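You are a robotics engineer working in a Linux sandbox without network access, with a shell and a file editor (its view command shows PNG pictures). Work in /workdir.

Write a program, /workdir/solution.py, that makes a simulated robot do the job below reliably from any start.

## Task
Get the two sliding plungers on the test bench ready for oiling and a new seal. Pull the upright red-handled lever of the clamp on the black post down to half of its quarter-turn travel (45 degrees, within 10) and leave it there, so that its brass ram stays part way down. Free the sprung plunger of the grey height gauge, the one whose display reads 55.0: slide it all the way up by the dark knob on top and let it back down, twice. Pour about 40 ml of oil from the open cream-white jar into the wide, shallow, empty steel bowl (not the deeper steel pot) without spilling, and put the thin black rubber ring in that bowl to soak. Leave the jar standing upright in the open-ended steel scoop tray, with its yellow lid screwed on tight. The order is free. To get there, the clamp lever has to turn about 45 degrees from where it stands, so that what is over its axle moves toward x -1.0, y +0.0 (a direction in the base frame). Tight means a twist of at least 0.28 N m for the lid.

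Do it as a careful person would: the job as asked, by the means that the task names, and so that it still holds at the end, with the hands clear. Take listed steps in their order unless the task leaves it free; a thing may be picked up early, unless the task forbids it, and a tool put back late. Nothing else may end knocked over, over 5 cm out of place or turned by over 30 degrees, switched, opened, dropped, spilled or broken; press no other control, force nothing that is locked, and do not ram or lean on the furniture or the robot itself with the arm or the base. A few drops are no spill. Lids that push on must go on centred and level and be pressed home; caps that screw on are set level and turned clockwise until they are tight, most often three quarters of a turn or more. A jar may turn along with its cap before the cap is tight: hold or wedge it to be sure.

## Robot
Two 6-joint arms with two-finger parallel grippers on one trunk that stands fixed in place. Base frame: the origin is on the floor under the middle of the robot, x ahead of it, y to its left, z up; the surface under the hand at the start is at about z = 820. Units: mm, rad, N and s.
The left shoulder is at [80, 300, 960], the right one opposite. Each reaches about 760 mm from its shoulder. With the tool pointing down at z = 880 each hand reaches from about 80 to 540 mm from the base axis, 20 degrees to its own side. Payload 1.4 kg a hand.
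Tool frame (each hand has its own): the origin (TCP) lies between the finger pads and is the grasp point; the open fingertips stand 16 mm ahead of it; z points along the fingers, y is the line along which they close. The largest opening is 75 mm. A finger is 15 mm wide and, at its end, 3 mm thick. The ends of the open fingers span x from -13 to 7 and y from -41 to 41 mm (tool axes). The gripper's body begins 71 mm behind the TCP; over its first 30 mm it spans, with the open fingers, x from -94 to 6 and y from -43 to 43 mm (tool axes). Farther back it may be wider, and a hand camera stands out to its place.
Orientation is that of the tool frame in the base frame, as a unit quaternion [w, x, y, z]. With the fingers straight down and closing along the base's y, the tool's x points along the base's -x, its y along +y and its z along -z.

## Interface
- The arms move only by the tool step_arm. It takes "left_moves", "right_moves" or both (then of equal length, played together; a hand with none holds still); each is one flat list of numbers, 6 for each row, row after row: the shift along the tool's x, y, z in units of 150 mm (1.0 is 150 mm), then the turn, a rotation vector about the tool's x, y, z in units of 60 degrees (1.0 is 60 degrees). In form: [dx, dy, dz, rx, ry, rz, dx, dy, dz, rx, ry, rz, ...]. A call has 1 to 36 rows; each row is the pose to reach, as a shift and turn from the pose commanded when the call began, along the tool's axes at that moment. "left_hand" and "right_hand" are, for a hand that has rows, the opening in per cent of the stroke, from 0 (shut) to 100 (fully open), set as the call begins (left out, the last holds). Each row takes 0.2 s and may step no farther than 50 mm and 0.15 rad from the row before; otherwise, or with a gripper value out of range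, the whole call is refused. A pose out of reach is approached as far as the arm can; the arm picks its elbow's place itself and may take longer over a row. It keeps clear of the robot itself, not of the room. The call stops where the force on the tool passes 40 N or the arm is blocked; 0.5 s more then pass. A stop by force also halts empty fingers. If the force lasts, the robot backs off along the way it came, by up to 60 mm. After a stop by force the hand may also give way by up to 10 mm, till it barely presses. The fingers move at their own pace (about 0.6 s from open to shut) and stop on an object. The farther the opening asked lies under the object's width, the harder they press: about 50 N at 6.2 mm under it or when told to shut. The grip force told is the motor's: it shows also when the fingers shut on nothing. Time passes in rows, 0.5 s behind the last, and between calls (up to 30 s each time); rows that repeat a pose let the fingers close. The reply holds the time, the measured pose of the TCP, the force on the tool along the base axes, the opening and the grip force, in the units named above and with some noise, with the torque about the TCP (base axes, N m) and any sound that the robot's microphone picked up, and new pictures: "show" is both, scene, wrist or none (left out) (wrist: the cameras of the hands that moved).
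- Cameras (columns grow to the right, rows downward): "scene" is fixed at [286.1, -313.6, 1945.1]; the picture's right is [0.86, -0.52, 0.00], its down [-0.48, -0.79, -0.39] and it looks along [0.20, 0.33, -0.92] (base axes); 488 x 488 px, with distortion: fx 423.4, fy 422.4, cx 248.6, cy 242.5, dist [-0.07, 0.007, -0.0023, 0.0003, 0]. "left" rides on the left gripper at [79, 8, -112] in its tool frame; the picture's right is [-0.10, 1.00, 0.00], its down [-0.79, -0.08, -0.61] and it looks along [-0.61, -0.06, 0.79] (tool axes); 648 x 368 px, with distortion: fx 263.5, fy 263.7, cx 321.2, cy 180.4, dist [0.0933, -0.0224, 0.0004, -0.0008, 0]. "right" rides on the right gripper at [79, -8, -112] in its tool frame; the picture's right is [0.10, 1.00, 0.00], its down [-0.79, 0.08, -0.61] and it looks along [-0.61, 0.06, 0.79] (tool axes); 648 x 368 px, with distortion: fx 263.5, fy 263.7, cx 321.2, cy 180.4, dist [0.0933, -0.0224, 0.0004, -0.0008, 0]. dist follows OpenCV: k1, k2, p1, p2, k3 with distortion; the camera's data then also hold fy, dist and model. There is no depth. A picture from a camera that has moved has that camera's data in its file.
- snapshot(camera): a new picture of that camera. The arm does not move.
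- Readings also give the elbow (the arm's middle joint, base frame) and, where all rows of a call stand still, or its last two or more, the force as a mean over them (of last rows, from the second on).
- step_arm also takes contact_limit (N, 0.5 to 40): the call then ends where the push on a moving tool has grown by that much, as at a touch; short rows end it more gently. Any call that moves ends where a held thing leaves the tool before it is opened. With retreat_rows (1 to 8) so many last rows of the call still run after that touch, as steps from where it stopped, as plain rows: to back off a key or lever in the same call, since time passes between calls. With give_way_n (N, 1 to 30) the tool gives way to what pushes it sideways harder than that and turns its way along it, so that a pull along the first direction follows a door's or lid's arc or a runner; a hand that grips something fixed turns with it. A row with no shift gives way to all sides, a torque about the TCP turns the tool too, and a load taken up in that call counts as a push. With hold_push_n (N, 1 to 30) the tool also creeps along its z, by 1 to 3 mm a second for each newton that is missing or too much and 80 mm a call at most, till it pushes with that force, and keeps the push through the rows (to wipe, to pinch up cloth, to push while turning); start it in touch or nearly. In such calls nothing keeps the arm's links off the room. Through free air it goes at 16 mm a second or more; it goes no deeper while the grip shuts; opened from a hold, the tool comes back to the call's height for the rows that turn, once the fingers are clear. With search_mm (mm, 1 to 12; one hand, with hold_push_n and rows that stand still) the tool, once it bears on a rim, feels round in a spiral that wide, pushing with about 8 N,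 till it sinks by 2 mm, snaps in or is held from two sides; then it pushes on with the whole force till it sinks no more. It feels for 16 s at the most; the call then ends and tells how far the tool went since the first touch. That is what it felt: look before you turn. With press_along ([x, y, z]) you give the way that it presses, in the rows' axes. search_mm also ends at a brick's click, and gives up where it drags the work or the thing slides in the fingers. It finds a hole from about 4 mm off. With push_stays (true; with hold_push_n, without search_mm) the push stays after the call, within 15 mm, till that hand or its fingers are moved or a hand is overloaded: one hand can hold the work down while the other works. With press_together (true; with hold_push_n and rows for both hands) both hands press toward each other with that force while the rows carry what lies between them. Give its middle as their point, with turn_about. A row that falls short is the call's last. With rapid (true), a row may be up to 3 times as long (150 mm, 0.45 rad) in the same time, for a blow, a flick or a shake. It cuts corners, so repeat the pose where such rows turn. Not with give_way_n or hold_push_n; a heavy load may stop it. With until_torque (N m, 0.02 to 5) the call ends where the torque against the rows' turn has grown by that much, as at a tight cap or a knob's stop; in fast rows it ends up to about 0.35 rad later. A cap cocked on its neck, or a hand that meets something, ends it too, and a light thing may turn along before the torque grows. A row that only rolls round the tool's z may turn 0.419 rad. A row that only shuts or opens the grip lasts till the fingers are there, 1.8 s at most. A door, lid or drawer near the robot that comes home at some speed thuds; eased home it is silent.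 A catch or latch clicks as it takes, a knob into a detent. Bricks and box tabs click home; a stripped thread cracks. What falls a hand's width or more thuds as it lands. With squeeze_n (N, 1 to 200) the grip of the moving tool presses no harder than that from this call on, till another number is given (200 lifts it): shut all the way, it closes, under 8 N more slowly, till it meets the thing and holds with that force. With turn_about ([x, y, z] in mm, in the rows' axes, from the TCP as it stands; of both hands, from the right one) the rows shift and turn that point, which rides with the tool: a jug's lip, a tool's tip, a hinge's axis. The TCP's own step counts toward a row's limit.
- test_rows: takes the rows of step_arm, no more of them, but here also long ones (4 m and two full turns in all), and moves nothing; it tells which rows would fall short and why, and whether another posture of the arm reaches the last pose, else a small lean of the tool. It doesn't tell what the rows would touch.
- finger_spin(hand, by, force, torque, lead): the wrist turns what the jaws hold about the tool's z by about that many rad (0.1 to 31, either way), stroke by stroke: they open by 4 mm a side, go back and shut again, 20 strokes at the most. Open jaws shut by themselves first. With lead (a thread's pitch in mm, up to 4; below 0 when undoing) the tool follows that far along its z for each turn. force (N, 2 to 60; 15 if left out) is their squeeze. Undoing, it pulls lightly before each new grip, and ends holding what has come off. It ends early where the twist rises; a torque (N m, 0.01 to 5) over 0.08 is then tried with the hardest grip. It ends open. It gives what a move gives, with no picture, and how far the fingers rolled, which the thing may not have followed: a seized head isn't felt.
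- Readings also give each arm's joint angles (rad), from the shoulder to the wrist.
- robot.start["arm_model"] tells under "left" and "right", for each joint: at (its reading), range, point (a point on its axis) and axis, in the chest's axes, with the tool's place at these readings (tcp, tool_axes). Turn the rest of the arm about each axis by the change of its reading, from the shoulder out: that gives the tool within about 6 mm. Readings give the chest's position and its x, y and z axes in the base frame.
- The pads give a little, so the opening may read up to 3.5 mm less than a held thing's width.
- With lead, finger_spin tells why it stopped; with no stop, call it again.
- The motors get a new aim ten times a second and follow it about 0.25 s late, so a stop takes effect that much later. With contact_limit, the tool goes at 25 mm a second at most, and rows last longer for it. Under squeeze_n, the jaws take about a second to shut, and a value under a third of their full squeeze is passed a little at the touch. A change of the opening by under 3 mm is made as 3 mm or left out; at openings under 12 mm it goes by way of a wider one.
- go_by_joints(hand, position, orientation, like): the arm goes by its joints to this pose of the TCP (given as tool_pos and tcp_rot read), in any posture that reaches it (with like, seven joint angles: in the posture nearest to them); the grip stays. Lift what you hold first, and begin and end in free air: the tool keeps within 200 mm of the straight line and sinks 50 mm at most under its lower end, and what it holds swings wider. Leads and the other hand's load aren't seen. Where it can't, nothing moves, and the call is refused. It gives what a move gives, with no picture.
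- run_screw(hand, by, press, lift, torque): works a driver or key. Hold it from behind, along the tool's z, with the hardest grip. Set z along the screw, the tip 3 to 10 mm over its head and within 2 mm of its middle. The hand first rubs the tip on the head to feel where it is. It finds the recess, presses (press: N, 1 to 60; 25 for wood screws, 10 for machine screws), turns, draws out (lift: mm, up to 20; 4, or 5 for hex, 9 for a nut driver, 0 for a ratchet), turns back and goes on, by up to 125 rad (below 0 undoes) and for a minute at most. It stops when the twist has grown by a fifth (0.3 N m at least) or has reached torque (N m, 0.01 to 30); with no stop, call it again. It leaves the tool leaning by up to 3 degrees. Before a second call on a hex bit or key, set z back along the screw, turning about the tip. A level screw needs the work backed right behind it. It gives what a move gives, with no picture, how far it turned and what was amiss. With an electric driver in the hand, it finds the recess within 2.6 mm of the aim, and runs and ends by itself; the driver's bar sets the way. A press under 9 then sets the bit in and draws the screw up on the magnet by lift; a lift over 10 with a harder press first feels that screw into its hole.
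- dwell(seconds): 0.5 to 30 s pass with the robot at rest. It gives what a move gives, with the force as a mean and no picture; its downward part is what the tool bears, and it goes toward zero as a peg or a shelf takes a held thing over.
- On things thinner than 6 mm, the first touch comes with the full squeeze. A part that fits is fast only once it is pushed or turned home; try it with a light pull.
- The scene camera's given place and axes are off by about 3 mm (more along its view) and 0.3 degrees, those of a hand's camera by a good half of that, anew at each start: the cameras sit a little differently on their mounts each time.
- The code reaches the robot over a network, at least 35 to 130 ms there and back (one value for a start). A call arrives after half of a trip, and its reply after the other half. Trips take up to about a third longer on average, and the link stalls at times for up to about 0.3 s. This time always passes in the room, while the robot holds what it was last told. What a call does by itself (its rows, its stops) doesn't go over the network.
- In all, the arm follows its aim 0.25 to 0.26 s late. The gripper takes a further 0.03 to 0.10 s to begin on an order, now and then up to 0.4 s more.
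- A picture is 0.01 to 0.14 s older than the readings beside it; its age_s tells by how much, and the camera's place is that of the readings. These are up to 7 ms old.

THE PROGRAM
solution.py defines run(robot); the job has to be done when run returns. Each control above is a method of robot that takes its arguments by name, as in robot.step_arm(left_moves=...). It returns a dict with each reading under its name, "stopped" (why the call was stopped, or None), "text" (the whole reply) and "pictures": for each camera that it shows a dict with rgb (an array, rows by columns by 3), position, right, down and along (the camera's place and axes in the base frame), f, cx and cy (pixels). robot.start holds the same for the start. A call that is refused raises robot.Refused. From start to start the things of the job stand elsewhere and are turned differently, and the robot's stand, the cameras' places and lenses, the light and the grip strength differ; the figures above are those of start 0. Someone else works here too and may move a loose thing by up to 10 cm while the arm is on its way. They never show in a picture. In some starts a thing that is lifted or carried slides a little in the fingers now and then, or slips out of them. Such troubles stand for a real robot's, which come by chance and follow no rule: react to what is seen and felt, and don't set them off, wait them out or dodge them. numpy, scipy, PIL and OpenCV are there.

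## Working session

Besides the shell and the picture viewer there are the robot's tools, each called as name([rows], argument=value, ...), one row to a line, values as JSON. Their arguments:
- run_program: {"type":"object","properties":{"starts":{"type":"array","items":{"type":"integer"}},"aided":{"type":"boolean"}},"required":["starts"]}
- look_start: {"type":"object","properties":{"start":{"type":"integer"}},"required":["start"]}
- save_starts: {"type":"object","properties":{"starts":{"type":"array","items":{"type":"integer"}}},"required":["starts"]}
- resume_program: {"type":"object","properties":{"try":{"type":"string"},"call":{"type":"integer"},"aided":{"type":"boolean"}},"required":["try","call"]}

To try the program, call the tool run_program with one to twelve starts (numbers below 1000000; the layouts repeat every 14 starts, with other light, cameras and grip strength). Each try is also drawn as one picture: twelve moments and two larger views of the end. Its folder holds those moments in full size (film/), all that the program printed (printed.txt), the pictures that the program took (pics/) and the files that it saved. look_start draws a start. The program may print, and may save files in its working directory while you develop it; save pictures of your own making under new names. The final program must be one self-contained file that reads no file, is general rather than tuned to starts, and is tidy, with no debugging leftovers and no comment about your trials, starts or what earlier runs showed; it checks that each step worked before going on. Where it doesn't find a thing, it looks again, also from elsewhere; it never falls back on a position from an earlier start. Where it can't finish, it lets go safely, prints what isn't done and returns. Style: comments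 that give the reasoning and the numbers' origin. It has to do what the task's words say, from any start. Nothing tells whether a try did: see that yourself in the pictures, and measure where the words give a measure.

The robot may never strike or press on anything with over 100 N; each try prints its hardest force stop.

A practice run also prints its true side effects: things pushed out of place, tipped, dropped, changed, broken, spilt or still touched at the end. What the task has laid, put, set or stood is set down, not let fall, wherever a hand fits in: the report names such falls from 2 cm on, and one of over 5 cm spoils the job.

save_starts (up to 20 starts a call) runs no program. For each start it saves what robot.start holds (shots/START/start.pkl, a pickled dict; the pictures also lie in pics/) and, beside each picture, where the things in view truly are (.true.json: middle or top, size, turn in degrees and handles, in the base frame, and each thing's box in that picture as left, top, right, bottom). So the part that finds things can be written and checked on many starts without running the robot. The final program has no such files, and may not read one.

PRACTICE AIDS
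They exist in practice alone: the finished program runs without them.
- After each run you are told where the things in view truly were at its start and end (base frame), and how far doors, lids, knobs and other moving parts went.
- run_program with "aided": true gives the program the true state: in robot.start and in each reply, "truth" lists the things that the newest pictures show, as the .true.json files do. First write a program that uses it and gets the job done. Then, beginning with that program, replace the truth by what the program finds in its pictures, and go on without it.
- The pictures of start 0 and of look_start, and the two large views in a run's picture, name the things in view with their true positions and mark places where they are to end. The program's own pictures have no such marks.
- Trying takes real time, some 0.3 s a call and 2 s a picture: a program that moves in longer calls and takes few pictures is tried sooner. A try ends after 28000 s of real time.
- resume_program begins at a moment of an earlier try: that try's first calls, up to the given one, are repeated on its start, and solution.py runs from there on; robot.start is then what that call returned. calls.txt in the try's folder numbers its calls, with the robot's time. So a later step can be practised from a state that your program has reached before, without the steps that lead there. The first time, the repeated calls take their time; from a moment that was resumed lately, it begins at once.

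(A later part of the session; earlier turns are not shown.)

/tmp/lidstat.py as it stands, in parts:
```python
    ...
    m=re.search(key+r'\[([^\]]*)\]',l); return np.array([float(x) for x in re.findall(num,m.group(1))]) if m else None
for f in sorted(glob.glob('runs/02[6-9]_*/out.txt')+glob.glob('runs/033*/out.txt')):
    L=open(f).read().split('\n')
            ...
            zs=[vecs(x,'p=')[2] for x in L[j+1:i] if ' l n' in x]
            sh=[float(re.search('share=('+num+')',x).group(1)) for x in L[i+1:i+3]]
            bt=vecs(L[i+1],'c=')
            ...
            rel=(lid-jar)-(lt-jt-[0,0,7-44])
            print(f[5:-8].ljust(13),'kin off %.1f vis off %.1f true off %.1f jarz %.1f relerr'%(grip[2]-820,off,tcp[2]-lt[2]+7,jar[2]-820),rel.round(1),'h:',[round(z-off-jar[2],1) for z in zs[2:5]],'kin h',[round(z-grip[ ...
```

run_program(starts=[104,59,51,107,108,110,111,112], aided=true)

```text
start 104: the program ran to its end; ended at 478 s after 336 calls; force stops 0; side effects: none; picture: runs/034_start104/film.png
truly, at the start (base frame, mm): clamp lever middle [688.0, -258.0, 1068.0], turned to 0.0 degrees (shut 0.0, open 90.0); gauge lifting knob middle [670.0, 60.0, 1030.0], slid to -0.0 (shut 0.0, open 40.0); rubber o-ring middle [380.0, -113.0, 822.0], turned -170.0 degrees; weigh bowl top [397.0, -247.0, 824.0], turned -153.0 degrees; assembly oil jar middle [463.0, -60.0, 864.0], turned 4.0 degrees; weighing bowl middle [397.0, -247.0, 848.0], turned -153.0 degrees; steel scoop tray top [436.0, 248.0, 822.0], turned 53.0 degrees; steel scoop tray middle [417.0, 232.0, 855.0], turned 53.0 degrees; dust cap middle [628.0, 336.0, 889.0], turned -180.0 degrees; capped sample valve middle [628.0, 336.0, 862.0], turned -180.0 degrees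; dust cap middle [628.0, 384.0, 889.0], turned -180.0 degrees; capped sample valve middle [628.0, 384.0, 862.0], turned -180.0 degrees; dust cap middle [628.0, 432.0, 889.0], turned -180.0 degrees; water pot middle [650.0, -380.0, 865.0], turned 180.0 degrees; capped sample valve middle [628.0, 432.0, 862.0], turned -180.0 degrees; tally button middle [650.0, 192.0, 880.0], slid to -0.0 (shut 0.0, open 4.0)
truly, at the end (base frame, mm): clamp lever middle [642.0, -258.0, 1049.0], turned to 44.9 degrees (shut 0.0, open 90.0); gauge lifting knob middle [670.0, 60.0, 1030.0], slid to -0.0 (shut 0.0, open 40.0); rubber o-ring middle [392.0, -248.0, 826.0], turned -153.0 degrees; weigh bowl top [397.0, -247.0, 824.0], turned -153.0 degrees; assembly oil jar middle [433.0, 247.0, 866.0], turned -122.0 degrees; weighing bowl middle [397.0, -247.0, 848.0], turned -153.0 degrees; lid middle [433.0, 247.0, 906.0], turned -179.0 degrees; steel scoop tray middle [417.0, 232.0, 855.0], turned 53.0 degrees; dust cap middle [628.0, 432.0, 889.0], turned -180.0 degrees; dust cap middle [628.0, 384.0, 889.0], turned -180.0 degrees; dust cap middle [628.0, 336.0, 889.0], turned -180.0 degrees; capped sample valve middle [628.0, 432.0, 862.0], turned -180.0 degrees; capped sample valve middle [628.0, 384.0, 862.0], turned -180.0 degrees; capped sample valve middle [628.0, 336.0, 862.0], turned -180.0 degrees; sponge middle [630.0, -495.0, 836.0]; water pot middle [650.0, -380.0, 865.0], turned 180.0 degrees
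truly, parts that move: clamp lever turns from 0 (shut) to 90 (open) degrees: 0 at the start, 0 to 44.9 on the way, 44.9 at the end; gauge lifting knob slides from 0 (shut) to 40 (open) mm: -0 at the start, -0 to 40 on the way, -0 at the end; tally button slides from 0 (shut) to 4 (open) mm: -0 at the start, -0 to -0 on the way, -0 at the end; tally zero button slides from 0 (shut) to 4 (open) mm: -0 at the start, -0 to -0 on the way, -0 at the end; clamp ram slides from 0 (shut) to 33 (open) mm: 0 at the start, 0 to 16.5 on the way, 16.5 at the end; sprung seal head slides from 0 (shut) to 5 (open) mm: -0 at the start, -0 to -0 on the way, -0 at the end; tester power switch turns from 0 (shut) to 60 (open) degrees: 0 at the start, 0 to 0 on the way, 0 at the end; test button slides from 0 (shut) to 4 (open) mm: -0 at the start, -0 to -0 on the way, -0 at the end
poured 41 ml of 124
the lever stands at 46 degrees
all done

start 59: the program ran to its end; ended at 420 s after 288 calls; force stops 0; side effects: none; picture: runs/034_start59/film.png
truly, at the start (base frame, mm): clamp lever middle [688.0, -208.0, 1068.0], turned to 0.0 degrees (shut 0.0, open 90.0); gauge lifting knob middle [670.0, 110.0, 1030.0], slid to -0.0 (shut 0.0, open 40.0); rubber o-ring middle [436.0, -69.0, 822.0], turned -89.0 degrees; weigh bowl top [493.0, -239.0, 824.0], turned -8.0 degrees; assembly oil jar middle [513.0, 56.0, 864.0], turned 69.0 degrees; weighing bowl middle [493.0, -239.0, 848.0], turned -8.0 degrees; steel scoop tray top [438.0, 261.0, 822.0], turned 26.0 degrees; steel scoop tray middle [414.0, 255.0, 855.0], turned 26.0 degrees; lid middle [390.0, 80.0, 827.0], turned -180.0 degrees; dust cap middle [628.0, 386.0, 889.0], turned -180.0 degrees; capped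 sample valve middle [628.0, 386.0, 862.0], turned -180.0 degrees; water pot middle [650.0, -330.0, 865.0], turned 180.0 degrees; tally button middle [650.0, 242.0, 880.0], slid to -0.0 (shut 0.0, open 4.0); dust cap middle [628.0, 434.0, 889.0], turned -180.0 degrees; capped sample valve middle [628.0, 434.0, 862.0], turned -180.0 degrees; tally zero button middle [650.0, 215.0, 880.0], slid to -0.0 (shut 0.0, open 4.0)
truly, at the end (base frame, mm): clamp lever middle [642.0, -208.0, 1049.0], turned to 45.1 degrees (shut 0.0, open 90.0); gauge lifting knob middle [670.0, 110.0, 1030.0], slid to -0.0 (shut 0.0, open 40.0); weigh bowl top [493.0, -239.0, 824.0], turned -8.0 degrees; assembly oil jar middle [440.0, 264.0, 866.0], turned -94.0 degrees; weighing bowl middle [493.0, -239.0, 848.0], turned -8.0 degrees; lid middle [440.0, 264.0, 906.0], turned 164.0 degrees; steel scoop tray middle [414.0, 255.0, 855.0], turned 26.0 degrees; dust cap middle [628.0, 434.0, 889.0], turned -180.0 degrees; dust cap middle [628.0, 386.0, 889.0], turned -180.0 degrees; dust cap middle [628.0, 482.0, 889.0], turned -180.0 degrees; capped sample valve middle [628.0, 434.0, 862.0], turned -180.0 degrees; capped sample valve middle [628.0, 386.0, 862.0], turned -180.0 degrees; capped sample valve middle [628.0, 482.0, 862.0], turned -180.0 degrees; sponge middle [630.0, -445.0, 836.0]; water pot middle [650.0, -330.0, 865.0], turned 180.0 degrees
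truly, parts that move: clamp lever turns from 0 (shut) to 90 (open) degrees: 0 at the start, 0 to 45.1 on the way, 45.1 at the end; gauge lifting knob slides from 0 (shut) to 40 (open) mm: -0 at the start, -0 to 40 on the way, -0 at the end; tally button slides from 0 (shut) to 4 (open) mm: -0 at the start, -0 to -0 on the way, -0 at the end; tally zero button slides from 0 (shut) to 4 (open) mm: -0 at the start, -0 to -0 on the way, -0 at the end; clamp ram slides from 0 (shut) to 33 (open) mm: 0 at the start, 0 to 16.5 on the way, 16.5 at the end; sprung seal head slides from 0 (shut) to 5 (open) mm: -0 at the start, -0 to -0 on the way, -0 at the end; test button slides from 0 (shut) to 4 (open) mm: -0 at the start, -0 to -0 on the way, -0 at the end; tester power switch turns from 0 (shut) to 60 (open) degrees: 0 at the start, 0 to 0 on the way, 0 at the end
poured 37 ml of 99
the lever stands at 45 degrees
all done

start 51: the program ran to its end; ended at 482 s after 326 calls; force stops 0; side effects: none; picture: runs/034_start51/film.png
truly, at the start (base frame, mm): clamp lever middle [688.0, -258.0, 1068.0], turned to 0.0 degrees (shut 0.0, open 90.0); gauge lifting knob middle [670.0, 60.0, 1030.0], slid to -0.0 (shut 0.0, open 40.0); rubber o-ring middle [300.0, -41.0, 822.0], turned -124.0 degrees; weigh bowl top [419.0, -183.0, 824.0], turned 42.0 degrees; assembly oil jar middle [495.0, 9.0, 864.0], turned 90.0 degrees; weighing bowl middle [419.0, -183.0, 848.0], turned 42.0 degrees; steel scoop tray top [426.0, 193.0, 822.0], turned 95.0 degrees; steel scoop tray middle [423.0, 168.0, 855.0], turned 95.0 degrees; dust cap middle [628.0, 336.0, 889.0], turned -180.0 degrees; capped sample valve middle [628.0, 336.0, 862.0], turned -180.0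 degrees; dust cap middle [628.0, 384.0, 889.0], turned -180.0 degrees; capped sample valve middle [628.0, 384.0, 862.0], turned -180.0 degrees; dust cap middle [628.0, 432.0, 889.0], turned -180.0 degrees; capped sample valve middle [628.0, 432.0, 862.0], turned -180.0 degrees; water pot middle [650.0, -380.0, 865.0], turned 180.0 degrees; tally button middle [650.0, 192.0, 880.0], slid to -0.0 (shut 0.0, open 4.0)
truly, at the end (base frame, mm): clamp lever middle [643.0, -258.0, 1050.0], turned to 43.5 degrees (shut 0.0, open 90.0); gauge lifting knob middle [670.0, 60.0, 1030.0], slid to -0.0 (shut 0.0, open 40.0); rubber o-ring middle [417.0, -188.0, 826.0], turned -141.0 degrees; weigh bowl top [419.0, -183.0, 824.0], turned 42.0 degrees; assembly oil jar middle [426.0, 190.0, 866.0], turned -59.0 degrees; weighing bowl middle [419.0, -183.0, 848.0], turned 42.0 degrees; lid middle [426.0, 190.0, 906.0], turned 173.0 degrees; steel scoop tray middle [423.0, 168.0, 855.0], turned 95.0 degrees; dust cap middle [628.0, 432.0, 889.0], turned -180.0 degrees; dust cap middle [628.0, 384.0, 889.0], turned -180.0 degrees; dust cap middle [628.0, 336.0, 889.0], turned -180.0 degrees; capped sample valve middle [628.0, 432.0, 862.0], turned -180.0 degrees; capped sample valve middle [628.0, 384.0, 862.0], turned -180.0 degrees; capped sample valve middle [628.0, 336.0, 862.0], turned -180.0 degrees; sponge middle [630.0, -495.0, 836.0]; water pot middle [650.0, -380.0, 865.0], turned 180.0 degrees
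truly, parts that move: clamp lever turns from 0 (shut) to 90 (open) degrees: 0 at the start, 0 to 43.5 on the way, 43.5 at the end; gauge lifting knob slides from 0 (shut) to 40 (open) mm: -0 at the start, -0 to 40 on the way, -0 at the end; tally button slides from 0 (shut) to 4 (open) mm: -0 at the start, -0 to -0 on the way, -0 at the end; tally zero button slides from 0 (shut) to 4 (open) mm: -0 at the start, -0 to -0 on the way, -0 at the end; clamp ram slides from 0 (shut) to 33 (open) mm: 0 at the start, 0 to 15.9 on the way, 15.9 at the end; sprung seal head slides from 0 (shut) to 5 (open) mm: -0 at the start, -0 to -0 on the way, -0 at the end; tester power switch turns from 0 (shut) to 60 (open) degrees: 0 at the start, 0 to 0 on the way, 0 at the end; test button slides from 0 (shut) to 4 (open) mm: -0 at the start, -0 to -0 on the way, -0 at the end
poured 38 ml of 100
the lever stands at 43 degrees
all done

start 107: the program ran to its end; ended at 684 s after 472 calls; force stops 0; side effects: none; picture: runs/034_start107/film.png
truly, at the start (base frame, mm): clamp lever middle [688.0, -258.0, 1068.0], turned to 0.0 degrees (shut 0.0, open 90.0); gauge lifting knob middle [670.0, 60.0, 1030.0], slid to -0.0 (shut 0.0, open 40.0); rubber o-ring middle [300.0, -41.0, 822.0], turned -124.0 degrees; weigh bowl top [419.0, -183.0, 824.0], turned 42.0 degrees; assembly oil jar middle [495.0, 9.0, 864.0], turned 90.0 degrees; weighing bowl middle [419.0, -183.0, 848.0], turned 42.0 degrees; steel scoop tray top [426.0, 193.0, 822.0], turned 95.0 degrees; steel scoop tray middle [423.0, 168.0, 855.0], turned 95.0 degrees; dust cap middle [628.0, 336.0, 889.0], turned -180.0 degrees; capped sample valve middle [628.0, 336.0, 862.0], turned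 -180.0 degrees; dust cap middle [628.0, 384.0, 889.0], turned -180.0 degrees; capped sample valve middle [628.0, 384.0, 862.0], turned -180.0 degrees; dust cap middle [628.0, 432.0, 889.0], turned -180.0 degrees; capped sample valve middle [628.0, 432.0, 862.0], turned -180.0 degrees; water pot middle [650.0, -380.0, 865.0], turned 180.0 degrees; tally button middle [650.0, 192.0, 880.0], slid to -0.0 (shut 0.0, open 4.0)
truly, at the end (base frame, mm): clamp lever middle [642.0, -258.0, 1049.0], turned to 45.1 degrees (shut 0.0, open 90.0); gauge lifting knob middle [670.0, 60.0, 1030.0], slid to -0.0 (shut 0.0, open 40.0); weigh bowl top [419.0, -183.0, 824.0], turned 42.0 degrees; assembly oil jar middle [425.0, 191.0, 866.0], turned -123.0 degrees; weighing bowl middle [419.0, -183.0, 848.0], turned 42.0 degrees; lid middle [425.0, 191.0, 906.0], turned 131.0 degrees; steel scoop tray middle [423.0, 168.0, 855.0], turned 95.0 degrees; dust cap middle [628.0, 432.0, 889.0], turned -180.0 degrees; dust cap middle [628.0, 384.0, 889.0], turned -180.0 degrees; dust cap middle [628.0, 336.0, 889.0], turned -180.0 degrees; capped sample valve middle [628.0, 432.0, 862.0], turned -180.0 degrees; capped sample valve middle [628.0, 384.0, 862.0], turned -180.0 degrees; sponge middle [630.0, -495.0, 836.0]; capped sample valve middle [628.0, 336.0, 862.0], turned -180.0 degrees; water pot middle [650.0, -380.0, 865.0], turned 180.0 degrees; pass tray middle [625.0, 550.0, 840.0], turned -180.0 degrees
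truly, parts that move: clamp lever turns from 0 (shut) to 90 (open) degrees: 0 at the start, 0 to 45.1 on the way, 45.1 at the end; gauge lifting knob slides from 0 (shut) to 40 (open) mm: -0 at the start, -0 to 40 on the way, -0 at the end; tally button slides from 0 (shut) to 4 (open) mm: -0 at the start, -0 to -0 on the way, -0 at the end; clamp ram slides from 0 (shut) to 33 (open) mm: 0 at the start, 0 to 16.6 on the way, 16.6 at the end; tally zero button slides from 0 (shut) to 4 (open) mm: -0 at the start, -0 to -0 on the way, -0 at the end; sprung seal head slides from 0 (shut) to 5 (open) mm: -0 at the start, -0 to -0 on the way, -0 at the end; tester power switch turns from 0 (shut) to 60 (open) degrees: 0 at the start, 0 to 0 on the way, 0 at the end; test button slides from 0 (shut) to 4 (open) mm: -0 at the start, -0 to -0 on the way, -0 at the end
trouble: the fingers shut to 0.0 mm, not on the ring
poured 38 ml of 106
trouble: the closed jar has slid in the fingers
the lever stands at 47 degrees
all done

start 108: the program ran to its end; ended at 419 s after 285 calls; force stops 0; side effects: none; picture: runs/034_start108/film.png
truly, at the start (base frame, mm): clamp lever middle [638.0, -258.0, 1068.0], turned to 0.0 degrees (shut 0.0, open 90.0); gauge lifting knob middle [620.0, 60.0, 1030.0], slid to -0.0 (shut 0.0, open 40.0); rubber o-ring middle [350.0, -151.0, 822.0], turned 2.0 degrees; weigh bowl top [453.0, -181.0, 824.0], turned 95.0 degrees; assembly oil jar middle [448.0, 10.0, 864.0], turned 35.0 degrees; weighing bowl middle [453.0, -181.0, 848.0], turned 95.0 degrees; steel scoop tray top [416.0, 228.0, 822.0], turned -144.0 degrees; steel scoop tray middle [438.0, 238.0, 855.0], turned -144.0 degrees; capped sample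 valve middle [578.0, 384.0, 862.0], turned -180.0 degrees; water pot middle [600.0, -380.0, 865.0], turned 180.0 degrees; dust cap middle [578.0, 432.0, 889.0], turned -180.0 degrees; sample valve middle [622.0, 288.0, 862.0], turned -180.0 degrees; capped sample valve middle [578.0, 432.0, 862.0], turned -180.0 degrees; tally button middle [600.0, 192.0, 880.0], slid to -0.0 (shut 0.0, open 4.0); sample valve middle [622.0, 336.0, 862.0], turned -180.0 degrees; tally zero button middle [600.0, 165.0, 880.0], slid to -0.0 (shut 0.0, open 4.0)
truly, at the end (base frame, mm): clamp lever middle [591.0, -258.0, 1047.0], turned to 46.8 degrees (shut 0.0, open 90.0); gauge lifting knob middle [620.0, 60.0, 1030.0], slid to -0.0 (shut 0.0, open 40.0); weigh bowl top [453.0, -181.0, 824.0], turned 95.0 degrees; assembly oil jar middle [416.0, 231.0, 866.0], turned -128.0 degrees; weighing bowl middle [453.0, -181.0, 848.0], turned 95.0 degrees; lid middle [416.0, 231.0, 906.0], turned 167.0 degrees; steel scoop tray middle [438.0, 238.0, 855.0], turned -144.0 degrees; capped sample valve middle [578.0, 432.0, 862.0], turned -180.0 degrees; capped sample valve middle [578.0, 384.0, 862.0], turned -180.0 degrees; capped sample valve middle [578.0, 336.0, 862.0], turned -180.0 degrees; sponge middle [580.0, -495.0, 836.0]; water pot middle [600.0, -380.0, 865.0], turned 180.0 degrees; pass tray middle [575.0, 550.0, 840.0], turned -180.0 degrees; passed valve middle [582.0, 529.0, 831.0], turned -91.0 degrees; sample valve middle [622.0, 432.0, 862.0], turned -180.0 degrees; sample valve middle [622.0, 384.0, 862.0], turned -180.0 degrees
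truly, parts that move: clamp lever turns from 0 (shut) to 90 (open) degrees: 0 at the start, 0 to 46.8 on the way, 46.8 at the end; gauge lifting knob slides from 0 (shut) to 40 (open) mm: -0 at the start, -0 to 40 on the way, -0 at the end; tally button slides from 0 (shut) to 4 (open) mm: -0 at the start, -0 to -0 on the way, -0 at the end; tally zero button slides from 0 (shut) to 4 (open) mm: -0 at the start, -0 to -0 on the way, -0 at the end; clamp ram slides from 0 (shut) to 33 (open) mm: 0 at the start, 0 to 17.2 on the way, 17.2 at the end; sprung seal head slides from 0 (shut) to 5 (open) mm: -0 at the start, -0 to -0 on the way, -0 at the end; test button slides from 0 (shut) to 4 (open) mm: -0 at the start, -0 to -0 on the way, -0 at the end; tester power switch turns from 0 (shut) to 60 (open) degrees: 0 at the start, 0 to 0 on the way, 0 at the end
poured 37 ml of 97
the lever stands at 48 degrees
all done

start 110: the program ran to its end; ended at 602 s after 423 calls; force stops 0; side effects: none; picture: runs/034_start110/film.png
truly, at the start (base frame, mm): clamp lever middle [688.0, -258.0, 1068.0], turned to 0.0 degrees (shut 0.0, open 90.0); gauge lifting knob middle [670.0, 60.0, 1030.0], slid to -0.0 (shut 0.0, open 40.0); rubber o-ring middle [385.0, -212.0, 822.0], turned -37.0 degrees; weigh bowl top [503.0, -203.0, 824.0], turned 20.0 degrees; assembly oil jar middle [453.0, -46.0, 864.0], turned 92.0 degrees; weighing bowl middle [503.0, -203.0, 848.0], turned 20.0 degrees; steel scoop tray top [353.0, 206.0, 822.0], turned 151.0 degrees; steel scoop tray middle [372.0, 190.0, 855.0], turned 151.0 degrees; dust cap middle [628.0, 336.0, 889.0], turned -180.0 degrees; capped sample valve middle [628.0, 336.0, 862.0], turned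 -180.0 degrees; dust cap middle [628.0, 384.0, 889.0], turned -180.0 degrees; capped sample valve middle [628.0, 384.0, 862.0], turned -180.0 degrees; water pot middle [650.0, -380.0, 865.0], turned 180.0 degrees; dust cap middle [628.0, 432.0, 889.0], turned -180.0 degrees; capped sample valve middle [628.0, 432.0, 862.0], turned -180.0 degrees; lid middle [390.0, 30.0, 827.0], turned -180.0 degrees
truly, at the end (base frame, mm): clamp lever middle [641.0, -258.0, 1048.0], turned to 46.7 degrees (shut 0.0, open 90.0); gauge lifting knob middle [670.0, 60.0, 1030.0], slid to -0.0 (shut 0.0, open 40.0); weigh bowl top [503.0, -203.0, 824.0], turned 20.0 degrees; assembly oil jar middle [351.0, 203.0, 866.0], turned -51.0 degrees; weighing bowl middle [503.0, -203.0, 848.0], turned 20.0 degrees; lid middle [351.0, 203.0, 906.0], turned 171.0 degrees; steel scoop tray middle [372.0, 190.0, 855.0], turned 151.0 degrees; dust cap middle [628.0, 432.0, 889.0], turned -180.0 degrees; dust cap middle [628.0, 384.0, 889.0], turned -180.0 degrees; dust cap middle [628.0, 336.0, 889.0], turned -180.0 degrees; capped sample valve middle [628.0, 432.0, 862.0], turned -180.0 degrees; capped sample valve middle [628.0, 384.0, 862.0], turned -180.0 degrees; capped sample valve middle [628.0, 336.0, 862.0], turned -180.0 degrees; sponge middle [630.0, -495.0, 836.0]; water pot middle [650.0, -380.0, 865.0], turned 180.0 degrees; pass tray middle [625.0, 550.0, 840.0], turned -180.0 degrees
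truly, parts that move: clamp lever turns from 0 (shut) to 90 (open) degrees: 0 at the start, 0 to 46.7 on the way, 46.7 at the end; gauge lifting knob slides from 0 (shut) to 40 (open) mm: -0 at the start, -0 to 40 on the way, -0 at the end; tally button slides from 0 (shut) to 4 (open) mm: -0 at the start, -0 to -0 on the way, -0 at the end; tally zero button slides from 0 (shut) to 4 (open) mm: -0 at the start, -0 to -0 on the way, -0 at the end; clamp ram slides from 0 (shut) to 33 (open) mm: 0 at the start, 0 to 17.1 on the way, 17.1 at the end; sprung seal head slides from 0 (shut) to 5 (open) mm: -0 at the start, -0 to -0 on the way, -0 at the end; test button slides from 0 (shut) to 4 (open) mm: -0 at the start, -0 to -0 on the way, -0 at the end; tester power switch turns from 0 (shut) to 60 (open) degrees: 0 at the start, 0 to 0 on the way, 0 at the end
trouble: the fingers shut to 0.0 mm, not on the ring
poured 41 ml of 121
trouble: the jar does not show in the middle of the tray
the lever stands at 48 degrees
all done

start 111: the program ran to its end; ended at 487 s after 320 calls; force stops 0; side effects: none; picture: runs/034_start111/film.png
truly, at the start (base frame, mm): clamp lever middle [688.0, -258.0, 1068.0], turned to 0.0 degrees (shut 0.0, open 90.0); gauge lifting knob middle [670.0, 60.0, 1030.0], slid to -0.0 (shut 0.0, open 40.0); rubber o-ring middle [487.0, -155.0, 822.0], turned -163.0 degrees; weigh bowl top [365.0, -199.0, 824.0], turned 49.0 degrees; assembly oil jar middle [503.0, -18.0, 864.0], turned 69.0 degrees; weighing bowl middle [365.0, -199.0, 848.0], turned 49.0 degrees; steel scoop tray top [484.0, 190.0, 822.0], turned 12.0 degrees; steel scoop tray middle [459.0, 190.0, 855.0], turned 12.0 degrees; dust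 cap middle [628.0, 336.0, 889.0], turned -180.0 degrees; capped sample valve middle [628.0, 336.0, 862.0], turned -180.0 degrees; dust cap middle [628.0, 384.0, 889.0], turned -180.0 degrees; capped sample valve middle [628.0, 384.0, 862.0], turned -180.0 degrees; water pot middle [650.0, -380.0, 865.0], turned 180.0 degrees; dust cap middle [628.0, 432.0, 889.0], turned -180.0 degrees; capped sample valve middle [628.0, 432.0, 862.0], turned -180.0 degrees; tally button middle [650.0, 192.0, 880.0], slid to -0.0 (shut 0.0, open 4.0)
truly, at the end (base frame, mm): clamp lever middle [644.0, -258.0, 1051.0], turned to 42.6 degrees (shut 0.0, open 90.0); gauge lifting knob middle [670.0, 60.0, 1030.0], slid to -0.0 (shut 0.0, open 40.0); weigh bowl top [365.0, -199.0, 824.0], turned 49.0 degrees; assembly oil jar middle [488.0, 195.0, 866.0], turned -72.0 degrees; weighing bowl middle [365.0, -199.0, 848.0], turned 49.0 degrees; lid middle [488.0, 195.0, 906.0], turned 161.0 degrees; steel scoop tray middle [459.0, 190.0, 855.0], turned 12.0 degrees; dust cap middle [628.0, 432.0, 889.0], turned -180.0 degrees; dust cap middle [628.0, 384.0, 889.0], turned -180.0 degrees; dust cap middle [628.0, 336.0, 889.0], turned -180.0 degrees; capped sample valve middle [628.0, 432.0, 862.0], turned -180.0 degrees; capped sample valve middle [628.0, 384.0, 862.0], turned -180.0 degrees; capped sample valve middle [628.0, 336.0, 862.0], turned -180.0 degrees; sponge middle [630.0, -495.0, 836.0]; water pot middle [650.0, -380.0, 865.0], turned 180.0 degrees; pass tray middle [625.0, 550.0, 840.0], turned -180.0 degrees
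truly, parts that move: clamp lever turns from 0 (shut) to 90 (open) degrees: 0 at the start, 0 to 42.6 on the way, 42.6 at the end; gauge lifting knob slides from 0 (shut) to 40 (open) mm: -0 at the start, -0 to 40 on the way, -0 at the end; tally button slides from 0 (shut) to 4 (open) mm: -0 at the start, -0 to -0 on the way, -0 at the end; clamp ram slides from 0 (shut) to 33 (open) mm: 0 at the start, 0 to 15.6 on the way, 15.6 at the end; tally zero button slides from 0 (shut) to 4 (open) mm: -0 at the start, -0 to -0 on the way, -0 at the end; sprung seal head slides from 0 (shut) to 5 (open) mm: -0 at the start, -0 to -0 on the way, -0 at the end; test button slides from 0 (shut) to 4 (open) mm: -0 at the start, -0 to -0 on the way, -0 at the end; tester power switch turns from 0 (shut) to 60 (open) degrees: 0 at the start, 0 to 0 on the way, 0 at the end
poured 42 ml of 111
the lever stands at 44 degrees
all done

start 112: the program ran to its end; ended at 431 s after 281 calls; force stops 0; side effects: none; picture: runs/034_start112/film.png
truly, at the start (base frame, mm): clamp lever middle [638.0, -258.0, 1068.0], turned to 0.0 degrees (shut 0.0, open 90.0); gauge lifting knob middle [620.0, 60.0, 1030.0], slid to -0.0 (shut 0.0, open 40.0); rubber o-ring middle [303.0, -173.0, 822.0], turned -88.0 degrees; weigh bowl top [396.0, -167.0, 824.0], turned -7.0 degrees; assembly oil jar middle [459.0, 8.0, 864.0], turned -26.0 degrees; weighing bowl middle [396.0, -167.0, 848.0], turned -7.0 degrees; steel scoop tray top [399.0, 233.0, 822.0], turned 70.0 degrees; steel scoop tray middle [386.0, 212.0, 855.0], turned 70.0 degrees; capped sample valve middle [578.0, 336.0, 862.0], turned -180.0 degrees; capped sample valve middle [578.0, 384.0, 862.0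], turned -180.0 degrees; dust cap middle [578.0, 432.0, 889.0], turned -180.0 degrees; water pot middle [600.0, -380.0, 865.0], turned 180.0 degrees; sample valve middle [622.0, 288.0, 862.0], turned -180.0 degrees; tally button middle [600.0, 192.0, 880.0], slid to -0.0 (shut 0.0, open 4.0); sample valve middle [622.0, 336.0, 862.0], turned -180.0 degrees; sample valve middle [622.0, 384.0, 862.0], turned -180.0 degrees
truly, at the end (base frame, mm): clamp lever middle [591.0, -258.0, 1048.0], turned to 45.9 degrees (shut 0.0, open 90.0); gauge lifting knob middle [620.0, 60.0, 1030.0], slid to -0.0 (shut 0.0, open 40.0); weigh bowl top [396.0, -167.0, 824.0], turned -7.0 degrees; assembly oil jar middle [393.0, 234.0, 866.0], turned 170.0 degrees; weighing bowl middle [396.0, -167.0, 848.0], turned -7.0 degrees; lid middle [393.0, 234.0, 906.0], turned 168.0 degrees; steel scoop tray middle [386.0, 212.0, 855.0], turned 70.0 degrees; capped sample valve middle [578.0, 432.0, 862.0], turned -180.0 degrees; capped sample valve middle [578.0, 384.0, 862.0], turned -180.0 degrees; capped sample valve middle [578.0, 336.0, 862.0], turned -180.0 degrees; sponge middle [580.0, -495.0, 836.0]; water pot middle [600.0, -380.0, 865.0], turned 180.0 degrees; pass tray middle [575.0, 550.0, 840.0], turned -180.0 degrees; passed valve middle [582.0, 529.0, 831.0], turned -91.0 degrees; sample valve middle [622.0, 432.0, 862.0], turned -180.0 degrees; sample valve middle [622.0, 384.0, 862.0], turned -180.0 degrees
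truly, parts that move: clamp lever turns from 0 (shut) to 90 (open) degrees: 0 at the start, 0 to 45.9 on the way, 45.9 at the end; gauge lifting knob slides from 0 (shut) to 40 (open) mm: -0 at the start, -0 to 40 on the way, -0 at the end; tally button slides from 0 (shut) to 4 (open) mm: -0 at the start, -0 to -0 on the way, -0 at the end; clamp ram slides from 0 (shut) to 33 (open) mm: 0 at the start, 0 to 16.8 on the way, 16.8 at the end; tally zero button slides from 0 (shut) to 4 (open) mm: -0 at the start, -0 to -0 on the way, -0 at the end; sprung seal head slides from 0 (shut) to 5 (open) mm: -0 at the start, -0 to -0 on the way, -0 at the end; tester power switch turns from 0 (shut) to 60 (open) degrees: 0 at the start, 0 to 0 on the way, 0 at the end; test button slides from 0 (shut) to 4 (open) mm: -0 at the start, -0 to -0 on the way, -0 at the end
poured 38 ml of 102
the lever stands at 48 degrees
all done
```

```bash
cd /workdir; sed -i "s#glob.glob('runs/02\[6-9\]_\*/out.txt')+glob.glob('runs/033\*/out.txt')#glob.glob(__import__('sys').argv[1]+'/out.txt')#; s#\[round(z-off-jar\[2\],1) for z in zs\[2:5\]\],##; s#\[round(z-grip\[2\],1) for z in zs\[2:5\]\]#[float(round(z-grip[2],1)) for z in zs[2:5]]#; s#L\[i+1:i+3\]#L[i+1:i+7]#" /tmp/lidstat.py; python3 /tmp/lidstat.py 'runs/034*'; for s in 107 110; do grep -n -A1 -B7 'trouble' runs/034_start$s/out.txt | cut -c1-160; done
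```

```text
034_start104  kin off 15.5 vis off 19.1 true off 15.7 jarz 1.3 relerr [ 1.4  1.1 -4.7] h: kin h [90.5, 113.3] [0.48, 0.43, 0.73, 0.74, 0.84, 0.83] no
034_start104  kin off 15.5 vis off 18.9 true off 15.5 jarz 1.1 relerr [ 0.6  1.5 -4.5] h: kin h [85.3, 79.5, 78.2] [0.85, 0.77, 0.75, 0.43, 0.46, 0.5] HANG
034_start107  kin off 18.0 vis off 20.1 true off 19.2 jarz 1.3 relerr [ 1.   0.2 -2.2] h: kin h [85.4, 80.2, 79.2] [0.78, 0.82, 0.79, 0.57, 0.0, 0.0] HANG
034_start108  kin off 17.6 vis off 18.0 true off 18.1 jarz 1.7 relerr [ 0.3  0.1 -1.6] h: kin h [87.1, 80.2, 79.2] [0.68, 0.66, 0.66, 0.57, 0.38, 0.23] HANG
034_start110  kin off 19.1 vis off 20.9 true off 19.5 jarz 1.1 relerr [ 0.8  0.  -2.5] h: kin h [85.5, 80.0, 79.3] [0.89, 0.83, 0.85, 0.47, 0.39, 0.4] HANG
034_start111  kin off 16.4 vis off 17.4 true off 17.5 jarz 2.1 relerr [ 1.5  0.9 -2. ] h: kin h [85.4, 80.9, 79.1] [0.85, 0.84, 0.58, 0.55, 0.5, 0.48] HANG
034_start112  kin off 18.7 vis off 19.2 true off 20.0 jarz 1.7 relerr [ 0.4  0.7 -0.9] h: kin h [87.0, 80.7, 79.3] [0.75, 0.76, 0.7, 0.48, 0.48, 0.26] HANG
034_start51   kin off 20.8 vis off 22.0 true off 21.9 jarz 2.0 relerr [ 1.1  0.6 -2.1] h: kin h [85.2, 80.4, 79.2] [0.88, 0.86, 0.76, 0.35, 0.35, 0.54] HANG
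034_start59   kin off 17.7 vis off 19.3 true off 18.5 jarz 2.1 relerr [ 0.3  1.  -2.9] h: kin h [84.6, 79.9, 78.3] [0.89, 0.83, 0.75, 0.49, 0.48, 0.0] HANG
9-    51 r n3 p=[294.5 -18.5 906.1] e=[-0.2  0.3  0.1] F=[-0. -1.  1.] o=75.0
10-  fit v22 ring [304.  -27.6 820.5] d=[-1.   0.8  0.5] tilt=0.0 share=0.90 c=[300.0, -41.0, 822.0] t=0
11-    53 r n6 p=[294.1 -18.4 904.4] e=[-0.4  0.  -1.7] F=[ 0. -0.  1.] o=22.5
12-    54 r n7 p=[293.2 -17.5 850.9] e=[-0.6  0.3  0.2] F=[1. 0. 1.] o=22.5
13-    55 r n5 p=[294.6 -18.1 838. ] e=[ 0.7 -0.3  7.3] F=[0. 4. 6.] o=22.4
14-[55 t93.1] shut_on right ring
15-    56 r n6 p=[295.3 -17.6 838.3] e=[1.5 0.2 7.6] F=[1. 3. 6.] o=0.0
16:>>> trouble: the fingers shut to 0.0 mm, not on the ring
17-    57 r n1 p=[296.1 -19.3 838.9] e=[ 0.9 -1.7  0.7] F=[ 4.  5. -1.] o=0.0
--
245-  fit v132 body [329.1 -15.6 824.7] d=[ 2.  -5.1  4.3] tilt=3.6 share=0.57 c=[326.0, -21.0, 886.0] t=1
246-  fit v132 body [327.1 -10.4 813.4] d=[0. 0. 0.] tilt=1.6 share=0.00 c=[326.0, -21.0, 886.0] t=1
247-  fit v132 body [327.1 -10.4 806.4] d=[0. 0. 0.] tilt=1.6 share=0.00 c=[326.0, -21.0, 886.0] t=1
248-[338 t482.7] tighten
249-[338 t482.7] carry left [ 300.  160. 1055.] 
250-    339 l n3 p=[326.3  -3.  938.7] e=[-1.2 -0.9 -1.5] F=[ 7. -9.  0.] o=56.3
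251-  held v133 closed jar [323.9  -4.  844.1] tilt=1.3 slid=7.3 [0.84 0.81 0.71 0.3  0.21 0.31] c=[321.0, -12.0, 885.0] t=1
252:>>> trouble: the closed jar has slid in the fingers
253-[340 t484.1] put_away left
9-    51 r n3 p=[ 377.9 -194.8  904.3] e=[-0.3  0.7 -1.4] F=[-0. -1.  2.] o=75.0
10-  fit v22 ring [ 388.  -203.6  819.8] d=[ 0.   1.7 -0.2] tilt=0.0 share=0.84 c=[385.0, -212.0, 822.0] t=0
11-    53 r n6 p=[ 378.  -195.3  904.3] e=[ 0.1 -0.5 -0. ] F=[1. 1. 1.] o=21.4
12-    54 r n7 p=[ 377.7 -192.7  849.4] e=[-0.5  1.2 -0.5] F=[0. 1. 4.] o=21.4
13-    55 r n4 p=[ 378.6 -194.1  835.4] e=[ 0.4 -0.3  5.5] F=[0. 1. 6.] o=21.4
14-[55 t89.8] shut_on right ring
15-    56 r n6 p=[ 378.7 -193.4  835.4] e=[0.5 0.4 5.5] F=[1. 1. 5.] o=0.0
16:>>> trouble: the fingers shut to 0.0 mm, not on the ring
17-    57 r n1 p=[ 378.8 -193.5  838.1] e=[ 0.1 -0.1  2.7] F=[-2. -0. -2.] o=0.0
--
307-    360 l n3 p=[355.5 210.1 930.3] e=[ 0.   0.9 -0.3] F=[1. 0. 1.] o=56.4
308-    361 l n6 p=[355.3 208.  917.6] e=[-0.1 -1.1  6. ] F=[ 4. -1.  6.] o=56.4
309-    362 l n1 p=[353.1 208.  919. ] e=[-2.3 -1.2  1.2] F=[-1. -1. -4.] o=56.4
310-    363 l n6 p=[354.7 207.5 921. ] e=[-0.9 -2.   3.3] F=[-0.  0. -2.] o=73.5
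311-    364 l n6 p=[354.3 208.8 989.1] e=[-1.5 -1.1  1.3] F=[-3.  0. -2.] o=73.5
312-  fit v131 closed_jar [353.5 208.4 820.8] d=[ 0.3 -0.6  0.8] tilt=0.0 share=0.95 c=[351.0, 203.0, 866.0] t=0
313-  fit v131 tray [355.8 209.8 819.3] d=[-0.2 -0.4 -0.5] tilt=0.0 share=0.37 
314:>>> trouble: the jar does not show in the middle of the tray
315-    366 l n1 p=[354.4 208.8 989.2] e=[ 0.1 -0.   0. ] F=[-3.  1. -2.] o=73.5
```

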